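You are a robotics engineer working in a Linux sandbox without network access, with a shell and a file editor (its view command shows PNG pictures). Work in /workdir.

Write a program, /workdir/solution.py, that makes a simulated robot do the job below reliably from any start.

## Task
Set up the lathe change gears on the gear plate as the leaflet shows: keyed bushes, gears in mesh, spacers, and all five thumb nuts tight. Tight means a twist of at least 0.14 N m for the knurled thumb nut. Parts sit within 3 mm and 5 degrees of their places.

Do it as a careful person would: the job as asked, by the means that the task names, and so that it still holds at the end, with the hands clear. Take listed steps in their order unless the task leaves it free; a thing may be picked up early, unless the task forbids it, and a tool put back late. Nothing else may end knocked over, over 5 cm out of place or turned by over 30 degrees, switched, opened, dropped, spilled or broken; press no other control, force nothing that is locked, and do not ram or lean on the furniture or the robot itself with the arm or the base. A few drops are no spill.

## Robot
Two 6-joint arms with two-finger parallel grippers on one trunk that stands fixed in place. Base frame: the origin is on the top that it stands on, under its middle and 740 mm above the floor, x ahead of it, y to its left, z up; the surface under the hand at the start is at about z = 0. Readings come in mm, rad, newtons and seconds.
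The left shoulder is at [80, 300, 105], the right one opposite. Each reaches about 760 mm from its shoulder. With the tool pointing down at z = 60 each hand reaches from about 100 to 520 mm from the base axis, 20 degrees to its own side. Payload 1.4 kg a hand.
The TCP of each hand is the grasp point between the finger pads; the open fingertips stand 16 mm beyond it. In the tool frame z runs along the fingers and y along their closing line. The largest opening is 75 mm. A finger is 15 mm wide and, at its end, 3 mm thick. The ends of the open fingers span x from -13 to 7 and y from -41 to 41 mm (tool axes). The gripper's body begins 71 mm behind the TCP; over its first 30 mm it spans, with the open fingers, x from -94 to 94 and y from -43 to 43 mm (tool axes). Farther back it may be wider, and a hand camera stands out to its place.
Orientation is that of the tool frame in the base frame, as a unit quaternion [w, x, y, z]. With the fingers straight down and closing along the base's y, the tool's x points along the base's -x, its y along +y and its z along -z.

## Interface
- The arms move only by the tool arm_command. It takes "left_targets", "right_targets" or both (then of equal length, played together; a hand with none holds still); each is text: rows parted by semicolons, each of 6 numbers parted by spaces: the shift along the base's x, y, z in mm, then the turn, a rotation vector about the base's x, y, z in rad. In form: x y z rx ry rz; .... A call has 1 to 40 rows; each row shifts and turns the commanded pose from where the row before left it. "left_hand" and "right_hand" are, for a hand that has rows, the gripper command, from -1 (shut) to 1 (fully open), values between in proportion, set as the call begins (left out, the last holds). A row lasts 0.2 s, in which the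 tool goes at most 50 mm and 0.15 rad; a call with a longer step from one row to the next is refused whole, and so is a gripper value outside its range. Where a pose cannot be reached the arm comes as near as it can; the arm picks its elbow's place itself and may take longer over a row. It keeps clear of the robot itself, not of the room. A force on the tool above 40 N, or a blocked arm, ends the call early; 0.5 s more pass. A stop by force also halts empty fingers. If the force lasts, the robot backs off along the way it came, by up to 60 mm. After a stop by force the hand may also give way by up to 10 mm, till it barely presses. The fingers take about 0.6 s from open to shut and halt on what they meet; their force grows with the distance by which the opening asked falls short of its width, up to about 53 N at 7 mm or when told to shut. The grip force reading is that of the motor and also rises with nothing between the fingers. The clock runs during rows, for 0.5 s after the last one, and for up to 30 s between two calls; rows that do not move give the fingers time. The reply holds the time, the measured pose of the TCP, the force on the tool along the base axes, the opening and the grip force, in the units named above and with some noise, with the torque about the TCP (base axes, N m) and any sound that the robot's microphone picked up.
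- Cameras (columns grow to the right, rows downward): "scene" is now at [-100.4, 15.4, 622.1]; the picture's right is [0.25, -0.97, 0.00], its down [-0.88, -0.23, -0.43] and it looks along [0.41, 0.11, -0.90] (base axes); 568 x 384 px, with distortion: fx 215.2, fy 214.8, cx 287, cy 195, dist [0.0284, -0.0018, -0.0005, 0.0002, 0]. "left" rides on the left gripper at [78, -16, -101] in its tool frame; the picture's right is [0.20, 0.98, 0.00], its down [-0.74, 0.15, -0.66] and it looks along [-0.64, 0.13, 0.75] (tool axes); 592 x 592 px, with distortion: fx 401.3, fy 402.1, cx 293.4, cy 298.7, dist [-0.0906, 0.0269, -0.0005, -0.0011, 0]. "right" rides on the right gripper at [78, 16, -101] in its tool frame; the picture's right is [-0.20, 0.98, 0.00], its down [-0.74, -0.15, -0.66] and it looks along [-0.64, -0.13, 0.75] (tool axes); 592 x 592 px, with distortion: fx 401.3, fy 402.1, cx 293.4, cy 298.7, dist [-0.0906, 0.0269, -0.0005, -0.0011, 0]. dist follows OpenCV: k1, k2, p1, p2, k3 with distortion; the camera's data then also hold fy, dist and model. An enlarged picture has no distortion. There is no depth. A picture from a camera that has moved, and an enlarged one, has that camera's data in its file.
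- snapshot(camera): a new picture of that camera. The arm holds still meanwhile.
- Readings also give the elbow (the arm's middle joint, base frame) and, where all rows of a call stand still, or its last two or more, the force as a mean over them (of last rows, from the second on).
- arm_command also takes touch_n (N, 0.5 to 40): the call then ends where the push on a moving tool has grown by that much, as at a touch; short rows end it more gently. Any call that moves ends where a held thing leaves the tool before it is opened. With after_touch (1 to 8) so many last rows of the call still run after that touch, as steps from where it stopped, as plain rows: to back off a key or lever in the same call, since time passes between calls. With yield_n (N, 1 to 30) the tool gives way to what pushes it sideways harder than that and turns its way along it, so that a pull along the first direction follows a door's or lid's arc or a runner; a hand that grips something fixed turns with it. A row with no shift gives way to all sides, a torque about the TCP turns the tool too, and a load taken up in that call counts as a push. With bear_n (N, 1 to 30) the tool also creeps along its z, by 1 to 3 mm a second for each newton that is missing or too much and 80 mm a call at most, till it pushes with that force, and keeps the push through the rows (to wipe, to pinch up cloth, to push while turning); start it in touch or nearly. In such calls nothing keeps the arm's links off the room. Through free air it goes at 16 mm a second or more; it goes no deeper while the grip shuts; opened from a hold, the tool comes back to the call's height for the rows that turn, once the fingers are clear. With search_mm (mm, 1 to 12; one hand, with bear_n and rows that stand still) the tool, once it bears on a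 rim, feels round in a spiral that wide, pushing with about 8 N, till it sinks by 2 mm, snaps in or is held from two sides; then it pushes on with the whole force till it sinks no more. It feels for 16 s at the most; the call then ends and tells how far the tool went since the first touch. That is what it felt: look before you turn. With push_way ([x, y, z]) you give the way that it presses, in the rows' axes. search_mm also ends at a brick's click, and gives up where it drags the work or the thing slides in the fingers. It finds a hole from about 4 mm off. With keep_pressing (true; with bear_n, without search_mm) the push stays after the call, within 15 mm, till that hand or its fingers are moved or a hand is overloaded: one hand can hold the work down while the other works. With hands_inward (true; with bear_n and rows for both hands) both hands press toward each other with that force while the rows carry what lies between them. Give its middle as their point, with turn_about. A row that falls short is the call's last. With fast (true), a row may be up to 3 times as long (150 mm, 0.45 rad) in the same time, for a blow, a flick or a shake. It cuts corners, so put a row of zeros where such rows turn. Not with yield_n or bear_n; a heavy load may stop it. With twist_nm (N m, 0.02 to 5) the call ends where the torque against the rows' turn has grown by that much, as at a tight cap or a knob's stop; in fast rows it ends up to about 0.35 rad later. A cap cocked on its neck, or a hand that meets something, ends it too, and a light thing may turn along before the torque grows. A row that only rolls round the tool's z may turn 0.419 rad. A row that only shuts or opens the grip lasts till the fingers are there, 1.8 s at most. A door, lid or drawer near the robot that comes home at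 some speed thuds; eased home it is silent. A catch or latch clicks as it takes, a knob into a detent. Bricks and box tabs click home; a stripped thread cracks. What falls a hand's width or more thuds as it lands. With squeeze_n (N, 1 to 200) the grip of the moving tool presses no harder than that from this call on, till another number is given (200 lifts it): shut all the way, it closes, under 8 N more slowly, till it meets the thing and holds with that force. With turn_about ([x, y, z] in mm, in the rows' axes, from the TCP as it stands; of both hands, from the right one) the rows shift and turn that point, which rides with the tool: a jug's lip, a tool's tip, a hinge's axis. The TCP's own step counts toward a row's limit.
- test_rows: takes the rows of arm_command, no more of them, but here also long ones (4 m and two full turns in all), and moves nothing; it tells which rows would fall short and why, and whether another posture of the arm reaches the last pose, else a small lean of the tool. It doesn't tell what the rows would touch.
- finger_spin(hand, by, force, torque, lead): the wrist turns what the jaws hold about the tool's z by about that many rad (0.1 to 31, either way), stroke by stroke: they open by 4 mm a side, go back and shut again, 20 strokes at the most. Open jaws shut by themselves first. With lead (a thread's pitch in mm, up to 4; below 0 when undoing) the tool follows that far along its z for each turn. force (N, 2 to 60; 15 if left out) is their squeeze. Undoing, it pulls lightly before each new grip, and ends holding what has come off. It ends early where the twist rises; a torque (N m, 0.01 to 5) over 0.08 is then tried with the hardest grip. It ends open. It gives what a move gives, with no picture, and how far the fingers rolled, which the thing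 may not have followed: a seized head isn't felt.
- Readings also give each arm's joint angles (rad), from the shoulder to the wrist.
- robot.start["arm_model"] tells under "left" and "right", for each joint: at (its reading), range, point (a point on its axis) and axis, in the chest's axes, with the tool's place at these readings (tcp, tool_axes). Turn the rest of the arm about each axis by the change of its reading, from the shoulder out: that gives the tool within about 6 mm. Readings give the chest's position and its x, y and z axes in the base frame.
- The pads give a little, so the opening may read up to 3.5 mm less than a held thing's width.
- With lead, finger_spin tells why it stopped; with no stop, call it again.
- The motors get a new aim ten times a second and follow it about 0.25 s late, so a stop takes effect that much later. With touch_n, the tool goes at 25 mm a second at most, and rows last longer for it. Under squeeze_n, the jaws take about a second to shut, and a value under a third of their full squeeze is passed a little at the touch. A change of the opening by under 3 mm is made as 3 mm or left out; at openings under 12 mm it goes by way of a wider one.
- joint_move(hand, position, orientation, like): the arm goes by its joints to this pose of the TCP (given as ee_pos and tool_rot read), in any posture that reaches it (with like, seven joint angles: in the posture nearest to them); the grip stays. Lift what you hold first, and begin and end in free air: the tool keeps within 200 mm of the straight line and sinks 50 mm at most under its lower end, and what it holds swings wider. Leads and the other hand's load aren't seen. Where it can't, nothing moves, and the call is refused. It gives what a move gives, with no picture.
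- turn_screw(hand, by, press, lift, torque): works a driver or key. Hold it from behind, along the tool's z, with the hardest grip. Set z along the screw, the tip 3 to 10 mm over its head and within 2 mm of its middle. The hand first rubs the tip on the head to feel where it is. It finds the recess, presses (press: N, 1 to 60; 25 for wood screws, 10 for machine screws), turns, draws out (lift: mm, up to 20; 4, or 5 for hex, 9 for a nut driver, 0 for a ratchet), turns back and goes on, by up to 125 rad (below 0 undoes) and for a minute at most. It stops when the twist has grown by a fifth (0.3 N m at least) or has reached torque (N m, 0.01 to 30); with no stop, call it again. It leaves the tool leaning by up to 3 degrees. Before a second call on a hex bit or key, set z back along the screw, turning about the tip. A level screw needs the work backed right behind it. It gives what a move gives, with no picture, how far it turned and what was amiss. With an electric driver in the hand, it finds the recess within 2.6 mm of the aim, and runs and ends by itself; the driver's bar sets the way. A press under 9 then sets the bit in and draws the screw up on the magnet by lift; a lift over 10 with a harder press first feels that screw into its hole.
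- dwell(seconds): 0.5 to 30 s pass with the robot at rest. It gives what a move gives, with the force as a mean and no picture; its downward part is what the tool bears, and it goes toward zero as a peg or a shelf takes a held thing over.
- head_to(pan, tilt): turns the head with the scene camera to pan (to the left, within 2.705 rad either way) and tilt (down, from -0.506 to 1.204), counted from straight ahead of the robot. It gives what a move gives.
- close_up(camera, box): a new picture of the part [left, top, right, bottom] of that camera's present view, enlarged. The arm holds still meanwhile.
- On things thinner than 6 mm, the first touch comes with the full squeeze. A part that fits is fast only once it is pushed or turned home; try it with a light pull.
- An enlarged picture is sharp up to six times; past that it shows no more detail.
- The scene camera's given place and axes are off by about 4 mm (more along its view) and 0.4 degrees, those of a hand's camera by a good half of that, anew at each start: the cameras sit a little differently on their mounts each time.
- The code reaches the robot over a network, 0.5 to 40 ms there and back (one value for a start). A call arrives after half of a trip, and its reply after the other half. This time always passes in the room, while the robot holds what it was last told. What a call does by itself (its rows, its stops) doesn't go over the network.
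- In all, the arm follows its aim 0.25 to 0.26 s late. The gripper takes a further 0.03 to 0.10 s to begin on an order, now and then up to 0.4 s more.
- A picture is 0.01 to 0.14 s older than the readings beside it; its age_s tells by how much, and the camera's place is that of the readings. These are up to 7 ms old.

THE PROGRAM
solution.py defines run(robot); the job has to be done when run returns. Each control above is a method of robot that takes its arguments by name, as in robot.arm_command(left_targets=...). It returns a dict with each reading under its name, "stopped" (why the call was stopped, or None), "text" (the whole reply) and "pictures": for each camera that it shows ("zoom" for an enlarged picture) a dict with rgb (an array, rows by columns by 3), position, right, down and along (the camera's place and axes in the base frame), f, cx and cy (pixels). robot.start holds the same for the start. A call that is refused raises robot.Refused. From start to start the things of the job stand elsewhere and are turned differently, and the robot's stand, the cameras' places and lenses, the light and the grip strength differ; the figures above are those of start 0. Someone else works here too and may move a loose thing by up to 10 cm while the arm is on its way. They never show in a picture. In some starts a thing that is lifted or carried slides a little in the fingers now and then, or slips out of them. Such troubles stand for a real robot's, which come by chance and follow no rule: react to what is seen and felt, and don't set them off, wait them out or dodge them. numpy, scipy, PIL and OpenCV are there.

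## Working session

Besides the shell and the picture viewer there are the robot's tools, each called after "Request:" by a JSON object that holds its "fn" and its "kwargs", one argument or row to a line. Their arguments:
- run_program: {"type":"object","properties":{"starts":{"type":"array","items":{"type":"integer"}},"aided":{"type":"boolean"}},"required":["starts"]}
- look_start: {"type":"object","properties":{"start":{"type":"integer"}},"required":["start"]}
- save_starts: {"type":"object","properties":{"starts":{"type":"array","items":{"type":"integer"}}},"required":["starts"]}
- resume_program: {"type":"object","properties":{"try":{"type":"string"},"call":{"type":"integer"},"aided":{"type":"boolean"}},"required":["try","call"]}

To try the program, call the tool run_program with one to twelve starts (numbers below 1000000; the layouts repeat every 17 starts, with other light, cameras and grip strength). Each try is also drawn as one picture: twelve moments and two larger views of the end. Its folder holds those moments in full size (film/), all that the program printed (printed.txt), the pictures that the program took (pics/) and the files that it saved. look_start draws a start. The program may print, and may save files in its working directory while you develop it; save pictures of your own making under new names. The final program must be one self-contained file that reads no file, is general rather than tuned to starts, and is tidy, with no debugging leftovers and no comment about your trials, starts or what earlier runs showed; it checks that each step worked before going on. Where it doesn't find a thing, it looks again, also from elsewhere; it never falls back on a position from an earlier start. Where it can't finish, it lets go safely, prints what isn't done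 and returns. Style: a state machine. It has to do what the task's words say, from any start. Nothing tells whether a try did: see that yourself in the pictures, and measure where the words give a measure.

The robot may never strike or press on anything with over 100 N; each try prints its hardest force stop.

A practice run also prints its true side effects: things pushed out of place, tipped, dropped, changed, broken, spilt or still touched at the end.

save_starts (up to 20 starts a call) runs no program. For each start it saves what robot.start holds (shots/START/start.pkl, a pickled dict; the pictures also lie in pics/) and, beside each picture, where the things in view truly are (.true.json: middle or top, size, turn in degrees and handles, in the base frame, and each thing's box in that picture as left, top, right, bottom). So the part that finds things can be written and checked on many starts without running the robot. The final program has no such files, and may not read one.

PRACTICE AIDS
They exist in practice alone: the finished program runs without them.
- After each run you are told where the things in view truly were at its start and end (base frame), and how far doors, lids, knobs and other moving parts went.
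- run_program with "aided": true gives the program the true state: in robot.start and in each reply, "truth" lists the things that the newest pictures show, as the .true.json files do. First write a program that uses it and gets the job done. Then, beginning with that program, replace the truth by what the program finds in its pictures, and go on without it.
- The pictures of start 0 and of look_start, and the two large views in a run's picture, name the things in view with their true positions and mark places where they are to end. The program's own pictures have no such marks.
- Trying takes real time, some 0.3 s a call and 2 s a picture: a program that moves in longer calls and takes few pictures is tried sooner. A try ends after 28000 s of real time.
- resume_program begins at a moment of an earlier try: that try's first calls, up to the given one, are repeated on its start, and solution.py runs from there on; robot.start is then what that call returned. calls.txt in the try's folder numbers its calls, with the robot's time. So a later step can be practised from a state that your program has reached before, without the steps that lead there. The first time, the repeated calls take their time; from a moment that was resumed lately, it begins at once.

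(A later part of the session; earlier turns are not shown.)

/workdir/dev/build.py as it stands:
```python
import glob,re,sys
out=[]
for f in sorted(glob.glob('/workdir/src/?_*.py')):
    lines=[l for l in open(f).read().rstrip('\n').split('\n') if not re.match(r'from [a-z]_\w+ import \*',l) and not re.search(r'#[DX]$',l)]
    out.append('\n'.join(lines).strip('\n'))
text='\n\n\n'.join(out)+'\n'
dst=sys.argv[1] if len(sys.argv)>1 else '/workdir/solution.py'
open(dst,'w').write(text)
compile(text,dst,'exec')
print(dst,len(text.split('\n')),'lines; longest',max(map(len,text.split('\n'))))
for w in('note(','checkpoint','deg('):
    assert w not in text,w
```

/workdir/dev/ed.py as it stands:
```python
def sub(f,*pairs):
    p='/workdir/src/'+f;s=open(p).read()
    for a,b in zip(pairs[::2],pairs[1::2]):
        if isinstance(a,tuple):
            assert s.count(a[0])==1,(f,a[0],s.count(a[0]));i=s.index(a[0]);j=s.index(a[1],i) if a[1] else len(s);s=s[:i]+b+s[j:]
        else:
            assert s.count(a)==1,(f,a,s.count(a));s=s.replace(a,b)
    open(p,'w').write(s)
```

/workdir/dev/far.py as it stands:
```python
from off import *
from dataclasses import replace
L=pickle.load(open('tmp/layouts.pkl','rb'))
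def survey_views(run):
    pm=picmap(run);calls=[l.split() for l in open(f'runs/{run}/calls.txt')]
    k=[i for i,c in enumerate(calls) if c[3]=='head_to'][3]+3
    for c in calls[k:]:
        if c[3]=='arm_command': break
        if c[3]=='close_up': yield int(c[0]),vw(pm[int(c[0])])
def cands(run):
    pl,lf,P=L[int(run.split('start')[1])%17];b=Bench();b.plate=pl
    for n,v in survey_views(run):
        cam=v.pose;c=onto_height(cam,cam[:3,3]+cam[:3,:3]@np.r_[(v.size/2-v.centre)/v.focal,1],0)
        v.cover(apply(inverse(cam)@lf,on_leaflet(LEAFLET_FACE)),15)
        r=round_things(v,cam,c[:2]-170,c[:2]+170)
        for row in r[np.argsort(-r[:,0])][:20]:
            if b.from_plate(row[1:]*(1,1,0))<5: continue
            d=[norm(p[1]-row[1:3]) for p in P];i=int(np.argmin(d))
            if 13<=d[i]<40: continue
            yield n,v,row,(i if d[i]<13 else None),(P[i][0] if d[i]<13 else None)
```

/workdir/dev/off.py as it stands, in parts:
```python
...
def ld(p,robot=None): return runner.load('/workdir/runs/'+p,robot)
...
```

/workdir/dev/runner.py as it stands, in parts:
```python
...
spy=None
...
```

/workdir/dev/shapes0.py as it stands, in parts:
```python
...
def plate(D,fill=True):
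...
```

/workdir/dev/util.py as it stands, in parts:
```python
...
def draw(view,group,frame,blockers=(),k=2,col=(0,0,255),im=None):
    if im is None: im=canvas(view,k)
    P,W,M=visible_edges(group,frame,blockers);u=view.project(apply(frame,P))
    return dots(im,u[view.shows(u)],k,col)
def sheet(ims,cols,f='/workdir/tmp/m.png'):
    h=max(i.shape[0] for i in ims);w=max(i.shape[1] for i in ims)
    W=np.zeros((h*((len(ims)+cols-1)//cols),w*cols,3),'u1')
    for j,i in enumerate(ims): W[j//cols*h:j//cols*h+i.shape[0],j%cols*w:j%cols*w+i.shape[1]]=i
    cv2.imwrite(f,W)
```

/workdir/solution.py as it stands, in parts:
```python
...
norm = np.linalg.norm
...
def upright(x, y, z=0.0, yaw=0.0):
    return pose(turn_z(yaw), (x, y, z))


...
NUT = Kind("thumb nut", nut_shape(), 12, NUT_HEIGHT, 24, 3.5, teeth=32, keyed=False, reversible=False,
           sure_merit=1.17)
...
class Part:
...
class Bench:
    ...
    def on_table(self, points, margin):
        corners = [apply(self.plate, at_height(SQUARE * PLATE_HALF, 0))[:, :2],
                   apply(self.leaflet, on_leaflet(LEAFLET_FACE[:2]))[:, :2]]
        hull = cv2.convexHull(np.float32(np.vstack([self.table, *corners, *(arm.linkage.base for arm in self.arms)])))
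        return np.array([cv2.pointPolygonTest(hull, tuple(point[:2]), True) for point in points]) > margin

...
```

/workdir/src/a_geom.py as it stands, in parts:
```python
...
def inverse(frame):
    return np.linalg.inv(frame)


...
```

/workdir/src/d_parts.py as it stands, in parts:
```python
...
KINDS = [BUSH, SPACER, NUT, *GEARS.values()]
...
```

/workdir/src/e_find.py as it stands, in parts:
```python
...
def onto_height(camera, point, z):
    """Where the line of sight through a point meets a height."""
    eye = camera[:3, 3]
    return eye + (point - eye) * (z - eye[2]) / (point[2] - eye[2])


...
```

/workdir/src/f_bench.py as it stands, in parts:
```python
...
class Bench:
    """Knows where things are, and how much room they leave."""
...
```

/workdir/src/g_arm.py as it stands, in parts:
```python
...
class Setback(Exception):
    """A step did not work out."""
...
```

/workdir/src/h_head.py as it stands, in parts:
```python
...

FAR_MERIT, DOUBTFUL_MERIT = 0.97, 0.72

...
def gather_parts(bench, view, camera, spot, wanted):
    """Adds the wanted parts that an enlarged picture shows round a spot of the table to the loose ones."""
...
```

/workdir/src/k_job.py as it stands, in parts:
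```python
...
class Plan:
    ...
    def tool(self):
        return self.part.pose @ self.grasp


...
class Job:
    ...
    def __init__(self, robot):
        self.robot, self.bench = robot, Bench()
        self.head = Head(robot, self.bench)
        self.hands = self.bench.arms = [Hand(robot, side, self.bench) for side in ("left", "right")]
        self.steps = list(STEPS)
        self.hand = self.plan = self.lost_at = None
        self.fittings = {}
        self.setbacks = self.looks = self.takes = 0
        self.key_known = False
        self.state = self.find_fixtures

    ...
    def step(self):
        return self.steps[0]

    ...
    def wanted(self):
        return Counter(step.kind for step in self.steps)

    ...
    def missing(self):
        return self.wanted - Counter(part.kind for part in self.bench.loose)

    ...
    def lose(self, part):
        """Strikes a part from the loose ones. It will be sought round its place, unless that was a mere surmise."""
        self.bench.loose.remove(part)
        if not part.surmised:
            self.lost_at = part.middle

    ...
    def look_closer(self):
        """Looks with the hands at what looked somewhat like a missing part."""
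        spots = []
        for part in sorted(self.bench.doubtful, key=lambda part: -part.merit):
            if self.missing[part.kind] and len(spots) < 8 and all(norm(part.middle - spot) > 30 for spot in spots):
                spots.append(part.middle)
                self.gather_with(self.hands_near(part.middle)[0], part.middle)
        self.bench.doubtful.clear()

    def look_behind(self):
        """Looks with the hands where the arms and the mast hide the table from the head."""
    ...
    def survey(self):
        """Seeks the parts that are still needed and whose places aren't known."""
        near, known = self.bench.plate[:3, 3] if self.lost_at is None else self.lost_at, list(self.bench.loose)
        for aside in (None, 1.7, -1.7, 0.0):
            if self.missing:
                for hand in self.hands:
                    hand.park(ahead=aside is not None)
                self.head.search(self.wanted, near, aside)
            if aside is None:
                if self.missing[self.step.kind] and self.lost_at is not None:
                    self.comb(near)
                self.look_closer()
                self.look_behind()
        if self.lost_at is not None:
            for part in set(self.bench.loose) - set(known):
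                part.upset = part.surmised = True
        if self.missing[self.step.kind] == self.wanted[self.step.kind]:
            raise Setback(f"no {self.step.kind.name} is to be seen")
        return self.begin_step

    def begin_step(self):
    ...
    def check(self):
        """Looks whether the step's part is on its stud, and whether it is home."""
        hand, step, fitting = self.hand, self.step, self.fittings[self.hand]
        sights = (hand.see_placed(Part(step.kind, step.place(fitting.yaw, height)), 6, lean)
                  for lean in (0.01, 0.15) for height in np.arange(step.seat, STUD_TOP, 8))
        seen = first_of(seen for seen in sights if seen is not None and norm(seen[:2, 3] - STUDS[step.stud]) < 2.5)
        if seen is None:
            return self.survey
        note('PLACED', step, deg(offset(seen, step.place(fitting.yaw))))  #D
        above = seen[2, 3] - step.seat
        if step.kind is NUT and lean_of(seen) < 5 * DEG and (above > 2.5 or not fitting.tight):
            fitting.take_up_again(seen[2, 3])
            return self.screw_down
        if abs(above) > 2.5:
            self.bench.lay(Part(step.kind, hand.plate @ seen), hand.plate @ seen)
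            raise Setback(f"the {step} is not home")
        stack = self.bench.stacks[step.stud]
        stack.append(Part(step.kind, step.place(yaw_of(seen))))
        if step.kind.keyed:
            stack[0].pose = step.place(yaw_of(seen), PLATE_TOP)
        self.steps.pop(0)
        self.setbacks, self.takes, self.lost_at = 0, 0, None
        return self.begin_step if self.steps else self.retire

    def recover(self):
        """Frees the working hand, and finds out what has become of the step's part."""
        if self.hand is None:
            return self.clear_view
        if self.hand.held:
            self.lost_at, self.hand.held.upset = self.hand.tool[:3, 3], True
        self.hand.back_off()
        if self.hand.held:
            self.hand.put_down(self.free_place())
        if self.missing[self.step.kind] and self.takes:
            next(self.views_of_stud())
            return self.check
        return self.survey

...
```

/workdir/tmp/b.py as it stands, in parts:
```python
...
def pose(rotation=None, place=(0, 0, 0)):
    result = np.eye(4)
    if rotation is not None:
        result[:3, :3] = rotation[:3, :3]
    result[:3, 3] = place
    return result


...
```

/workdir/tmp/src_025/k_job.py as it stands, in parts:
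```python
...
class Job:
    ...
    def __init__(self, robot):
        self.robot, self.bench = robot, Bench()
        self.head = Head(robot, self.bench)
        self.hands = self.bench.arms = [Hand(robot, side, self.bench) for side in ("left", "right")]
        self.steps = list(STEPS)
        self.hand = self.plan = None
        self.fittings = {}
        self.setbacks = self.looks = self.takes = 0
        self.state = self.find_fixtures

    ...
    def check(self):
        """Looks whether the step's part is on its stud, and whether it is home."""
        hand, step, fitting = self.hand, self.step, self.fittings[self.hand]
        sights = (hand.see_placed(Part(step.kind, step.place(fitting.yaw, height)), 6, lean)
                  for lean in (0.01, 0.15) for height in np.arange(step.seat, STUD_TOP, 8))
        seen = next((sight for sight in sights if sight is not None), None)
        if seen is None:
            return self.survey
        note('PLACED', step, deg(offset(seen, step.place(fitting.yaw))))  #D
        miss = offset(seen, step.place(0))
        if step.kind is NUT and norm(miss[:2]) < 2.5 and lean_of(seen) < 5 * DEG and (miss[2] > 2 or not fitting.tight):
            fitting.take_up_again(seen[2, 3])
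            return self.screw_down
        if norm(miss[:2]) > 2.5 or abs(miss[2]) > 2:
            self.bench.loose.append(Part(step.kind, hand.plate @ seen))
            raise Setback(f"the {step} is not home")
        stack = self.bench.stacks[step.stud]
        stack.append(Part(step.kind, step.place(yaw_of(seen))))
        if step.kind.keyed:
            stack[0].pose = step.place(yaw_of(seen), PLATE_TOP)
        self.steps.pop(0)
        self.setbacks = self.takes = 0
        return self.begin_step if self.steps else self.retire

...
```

```bash
cd /workdir/dev; cat > e_.py <<'EOF'
from ed import sub
sub('h_head.py','= 0.97, 0.72','= 1.03, 0.75')
sub('k_job.py','''        self.setbacks, self.takes, self.lost_at = 0, 0, None
''','''        self.setbacks = self.takes = 0
''',
'''        self.hand = self.plan = self.lost_at = None
        self.fittings = {}
''','''        self.hand = self.plan = None
        self.fittings = {}        # for each hand
        self.lost_at = {}         # for each kind of part, where one last went missing
''',
'self.lost_at = part.middle','self.lost_at[part.kind] = part.middle',
'''        near, known = self.bench.plate[:3, 3] if self.lost_at is None else self.lost_at, list(self.bench.loose)
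''','''        kind, known = self.step.kind, set(self.bench.loose)
        near = self.lost_at.get(kind, self.bench.plate[:3, 3])
''',
'if self.missing[self.step.kind] and self.lost_at is not None:','if self.missing[kind] and kind in self.lost_at:',
('        if self.lost_at is not None:\n','        return self.begin_step\n'),
'''        for part in set(self.bench.loose) - known:
            part.upset = part.surmised = part.kind in self.lost_at
        if self.missing[kind] == self.wanted[kind]:
            raise Setback(f"no {kind.name} is to be seen")
''',
'self.lost_at, self.hand.held.upset = self.hand.tool[:3, 3], True','self.lost_at[self.step.kind], self.hand.held.upset = self.hand.tool[:3, 3], True')
EOF
python e_.py; grep -n lost_at ../src/*.py drop.py; cat > t_.py <<'EOF'
from far import *
run='028_start39';ims=[]
pl,lf,P=L[int(run.split('start')[1])%17];b=Bench();b.plate=pl;b.leaflet=lf
runner.spy.P=lambda *a:None
for n,v in survey_views(run):
    cam=v.pose;c=onto_height(cam,cam[:3,3]+cam[:3,:3]@np.r_[(v.size/2-v.centre)/v.focal,1],0)
    gather_parts(b,v,cam,c,Counter({k:9 for k in KINDS}))
    for p in b.doubtful:
        print(n,p.kind.name,p.merit,p.middle);ims.append(draw(v,[(p.kind.shape,I)],inverse(cam)@p.pose,k=1))
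    b.doubtful.clear()
sheet(ims[:4],2)
EOF
python t_.py; cd ..; for s in 170 171 172 177 178 179 180 182 183; do ls runs/031_start$s/pics/*_{left,right}.png | sort -t/ -k4 -n | tail -1; done > /tmp/l; python mont.py tmp/m2.png 3 0.9 $(cat /tmp/l)
```

```text
../src/k_job.py:43:        self.lost_at = {}         # for each kind of part, where one last went missing
../src/k_job.py:92:            self.lost_at[part.kind] = part.middle
../src/k_job.py:249:        near = self.lost_at.get(kind, self.bench.plate[:3, 3])
../src/k_job.py:256:                if self.missing[kind] and kind in self.lost_at:
../src/k_job.py:261:            part.upset = part.surmised = part.kind in self.lost_at
../src/k_job.py:407:            self.lost_at[self.step.kind], self.hand.held.upset = self.hand.tool[:3, 3], True
16 thumb nut 0.9491424254008702 [192.68  55.55   7.5 ]
16 keyed bush 0.8517392424724561 [283.44  54.08  13.5 ]
16 gear 27 1.2146543970435473 [379.47 323.52   5.5 ]
17 gear 28 1.1476277640887669 [292.53 486.11   5.5 ]
18 thumb nut 0.9715246294905071 [292.69  55.14   7.5 ]
18 thumb nut 0.9427948702622011 [192.49  55.62   7.5 ]
20 thumb nut 0.9288319462572622 [292.22  55.12   7.5 ]
20 thumb nut 0.9750444498555414 [192.66  55.63   7.5 ]
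21 thumb nut 0.92077718218627 [192.36  55.59   7.5 ]
24 thumb nut 1.1679838853222984 [  78.52 -176.77    7.5 ]
```

View /workdir/tmp/m.png

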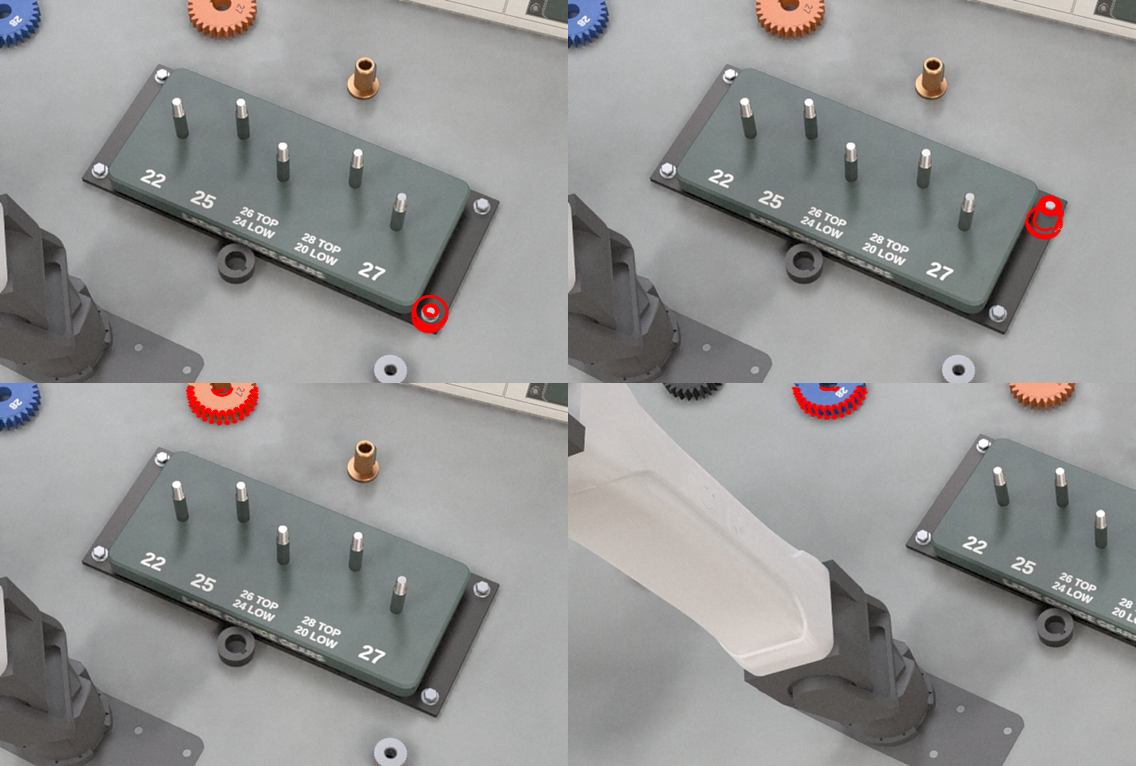

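View /workdir/tmp/m2.png

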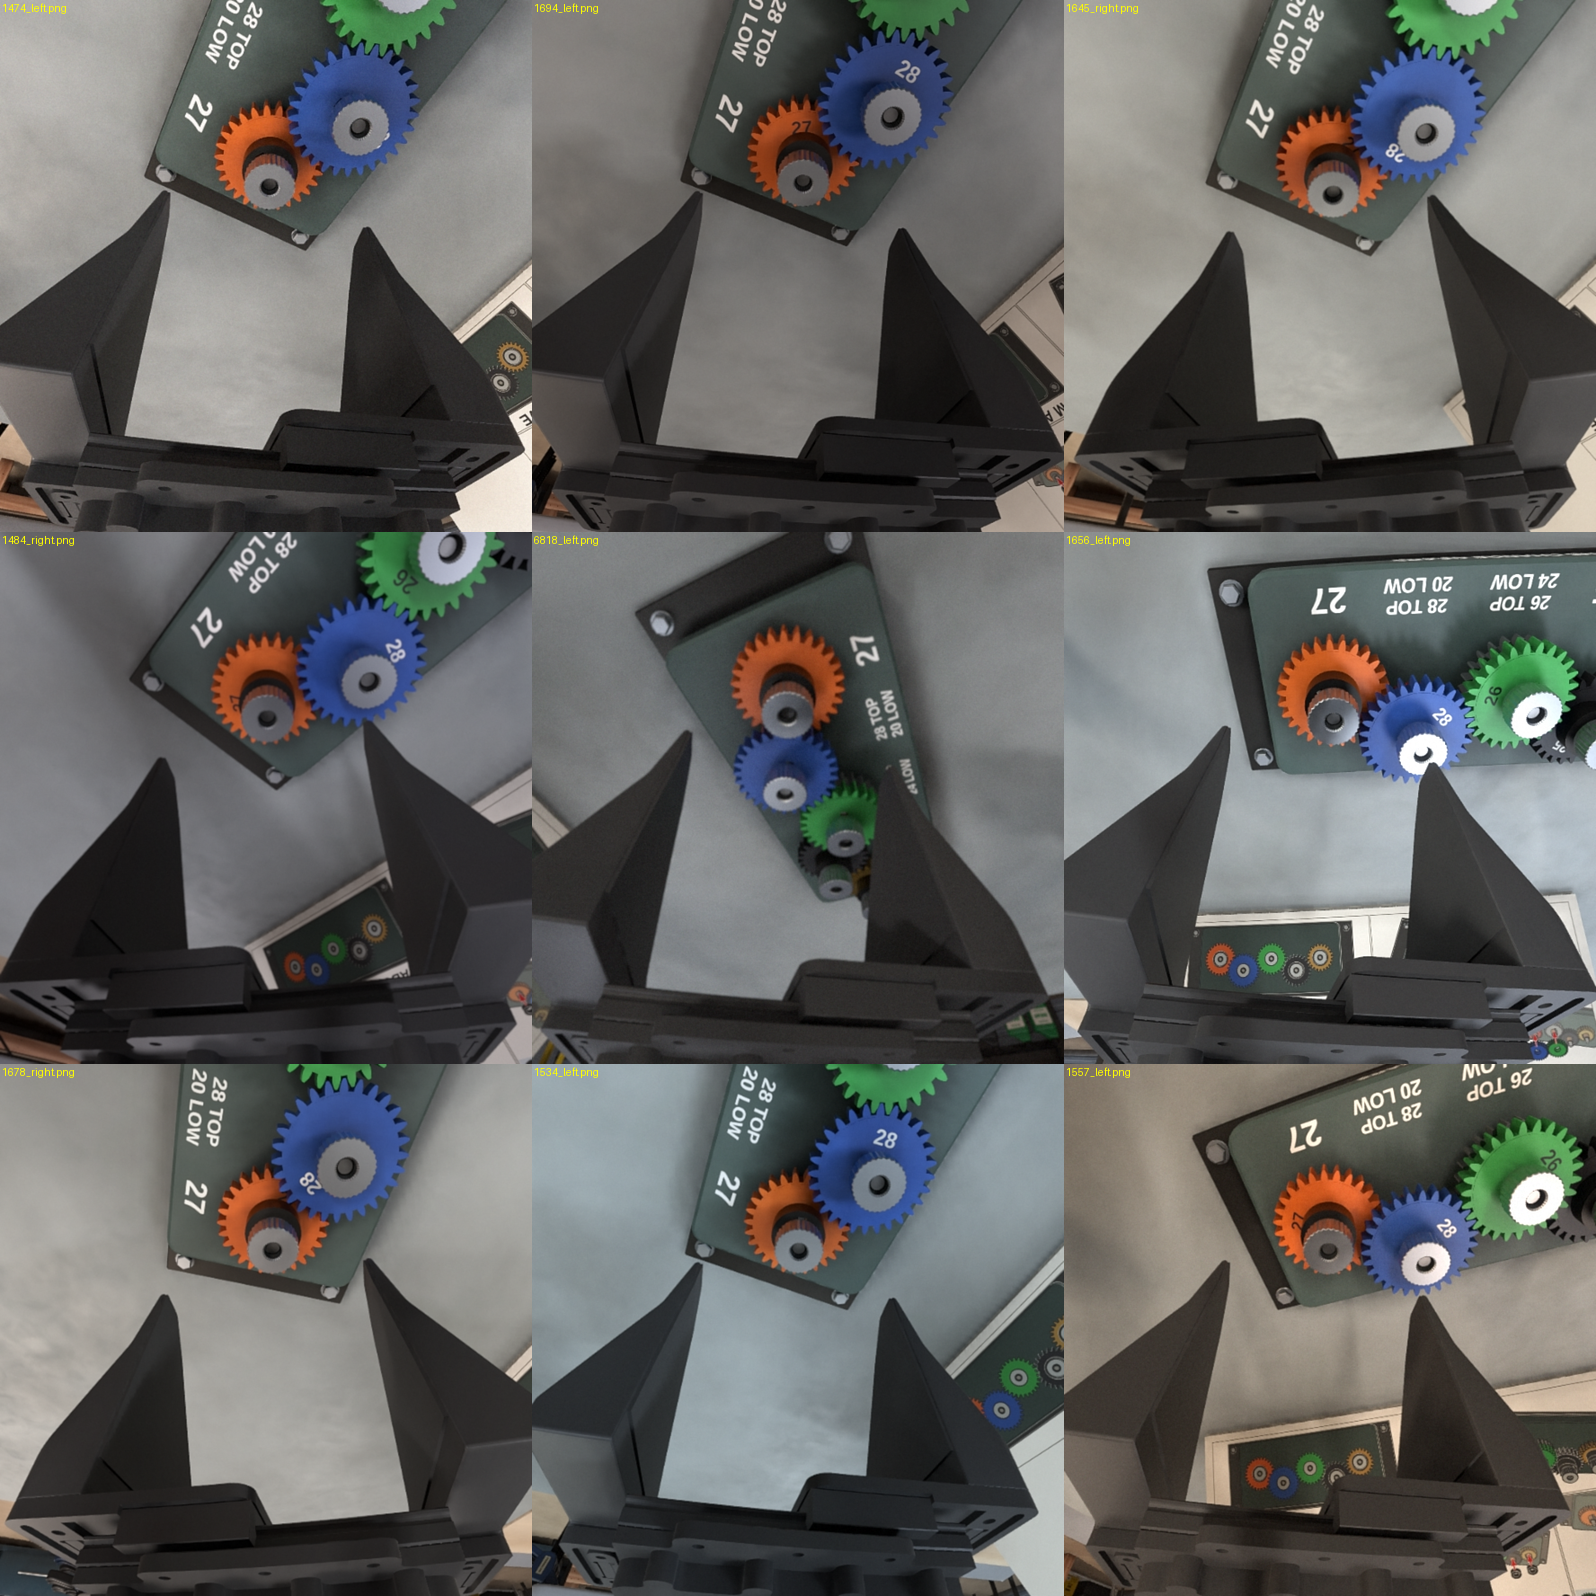

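```bash
cd /workdir/dev; cat > t_.py <<'EOF'
from far import *
run='028_start39'
j=ld(sorted(glob.glob(f'/workdir/runs/{run}/st/*_survey.pkl'),key=lambda f:int(os.path.basename(f).split('_')[0]))[0][14:])
b=Bench();b.plate=j.bench.plate;b.leaflet=j.bench.leaflet
print(b.plate[:3,3],L[5][0][:3,3])
runner.spy.P=lambda *a:None
for n,v in survey_views(run):
    cam=v.pose@j.head.seat;c=onto_height(cam,cam[:3,3]+cam[:3,:3]@np.r_[(v.size/2-v.centre)/v.focal,1],0)
    gather_parts(b,v,cam,c,Counter({k:9 for k in KINDS}))
for p in b.doubtful: print(p.kind.name,p.merit,p.middle)
print(Counter(p.kind.name for p in b.loose))
EOF
python t_.py; cd ..; python dev/build.py tmp/b.py; awk 'length>118' tmp/b.py; python dev/lint.py tmp/b.py; sed -n '/    def survey/,/def begin_step/p' src/k_job.py
```

```text
[240.78 208.42   0.35] [242.55 214.97  -0.06]
gear 27 1.2041769336009849 [378.37 337.56   5.5 ]
gear 28 1.131028044281654 [291.34 499.34   5.5 ]
thumb nut 1.1190795112739909 [ 299.98 -126.17    7.5 ]
thumb nut 1.1785141913979142 [  78.05 -159.96    7.5 ]
Counter({'keyed bush': 5, 'thumb nut': 5, 'spacer': 3, 'gear 24': 1, 'gear 28': 1, 'gear 27': 1, 'gear 22': 1, 'gear 25': 1})
tmp/b.py 2465 lines; longest 118
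    def survey(self):
        """Seeks the parts that are still needed and whose places aren't known."""
        kind, known = self.step.kind, set(self.bench.loose)
        near = self.lost_at.get(kind, self.bench.plate[:3, 3])
        for aside in (None, 1.7, -1.7, 0.0):
            if self.missing:
                for hand in self.hands:
                    hand.park(ahead=aside is not None)
                self.head.search(self.wanted, near, aside)
            if aside is None:
                if self.missing[kind] and kind in self.lost_at:
                    self.comb(near)
                self.look_closer()
                self.look_behind()
        for part in set(self.bench.loose) - known:
            part.upset = part.surmised = part.kind in self.lost_at
        if self.missing[kind] == self.wanted[kind]:
            raise Setback(f"no {kind.name} is to be seen")
        return self.begin_step

    def begin_step(self):
```

```bash
cd /workdir/dev; cat > e_.py <<'EOF'
from ed import sub
sub('k_job.py','''                self.look_closer()
                self.look_behind()
''','''                self.look_behind()
        self.look_closer()
''',
'''            if self.missing[part.kind] and len(spots) < 8 and all(norm(part.middle - spot) > 30 for spot in spots):
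''','''            new = all(norm(part.middle - spot) > 30 for spot in spots)
            if new and len(spots) < 8 and self.missing[part.kind] and self.bench.on_table([part.middle], -150)[0]:
''')
EOF
python e_.py; cat > t_.py <<'EOF'
from far import *
run='028_start39'
j=ld(sorted(glob.glob(f'/workdir/runs/{run}/st/*_begin_step.pkl'),key=lambda f:int(os.path.basename(f).split('_')[0]))[1][14:])
b=j.bench;p=next(p for p in b.loose if p.kind is NUT);b.loose.remove(p);p.merit=.8
b.doubtful=[p,p,Part(NUT,upright(900,900),.9)]
j.gather_with=lambda h,s:print(h.side,s)
j.look_closer();print(b.doubtful)
EOF
python t_.py; cd ..; python dev/build.py; awk 'length>118' solution.py; python dev/lint.py solution.py; cp solution.py tmp/solution_v2.py
```

```text
left [137.02  77.09   7.5 ]
[]
/workdir/solution.py 2466 lines; longest 118
```

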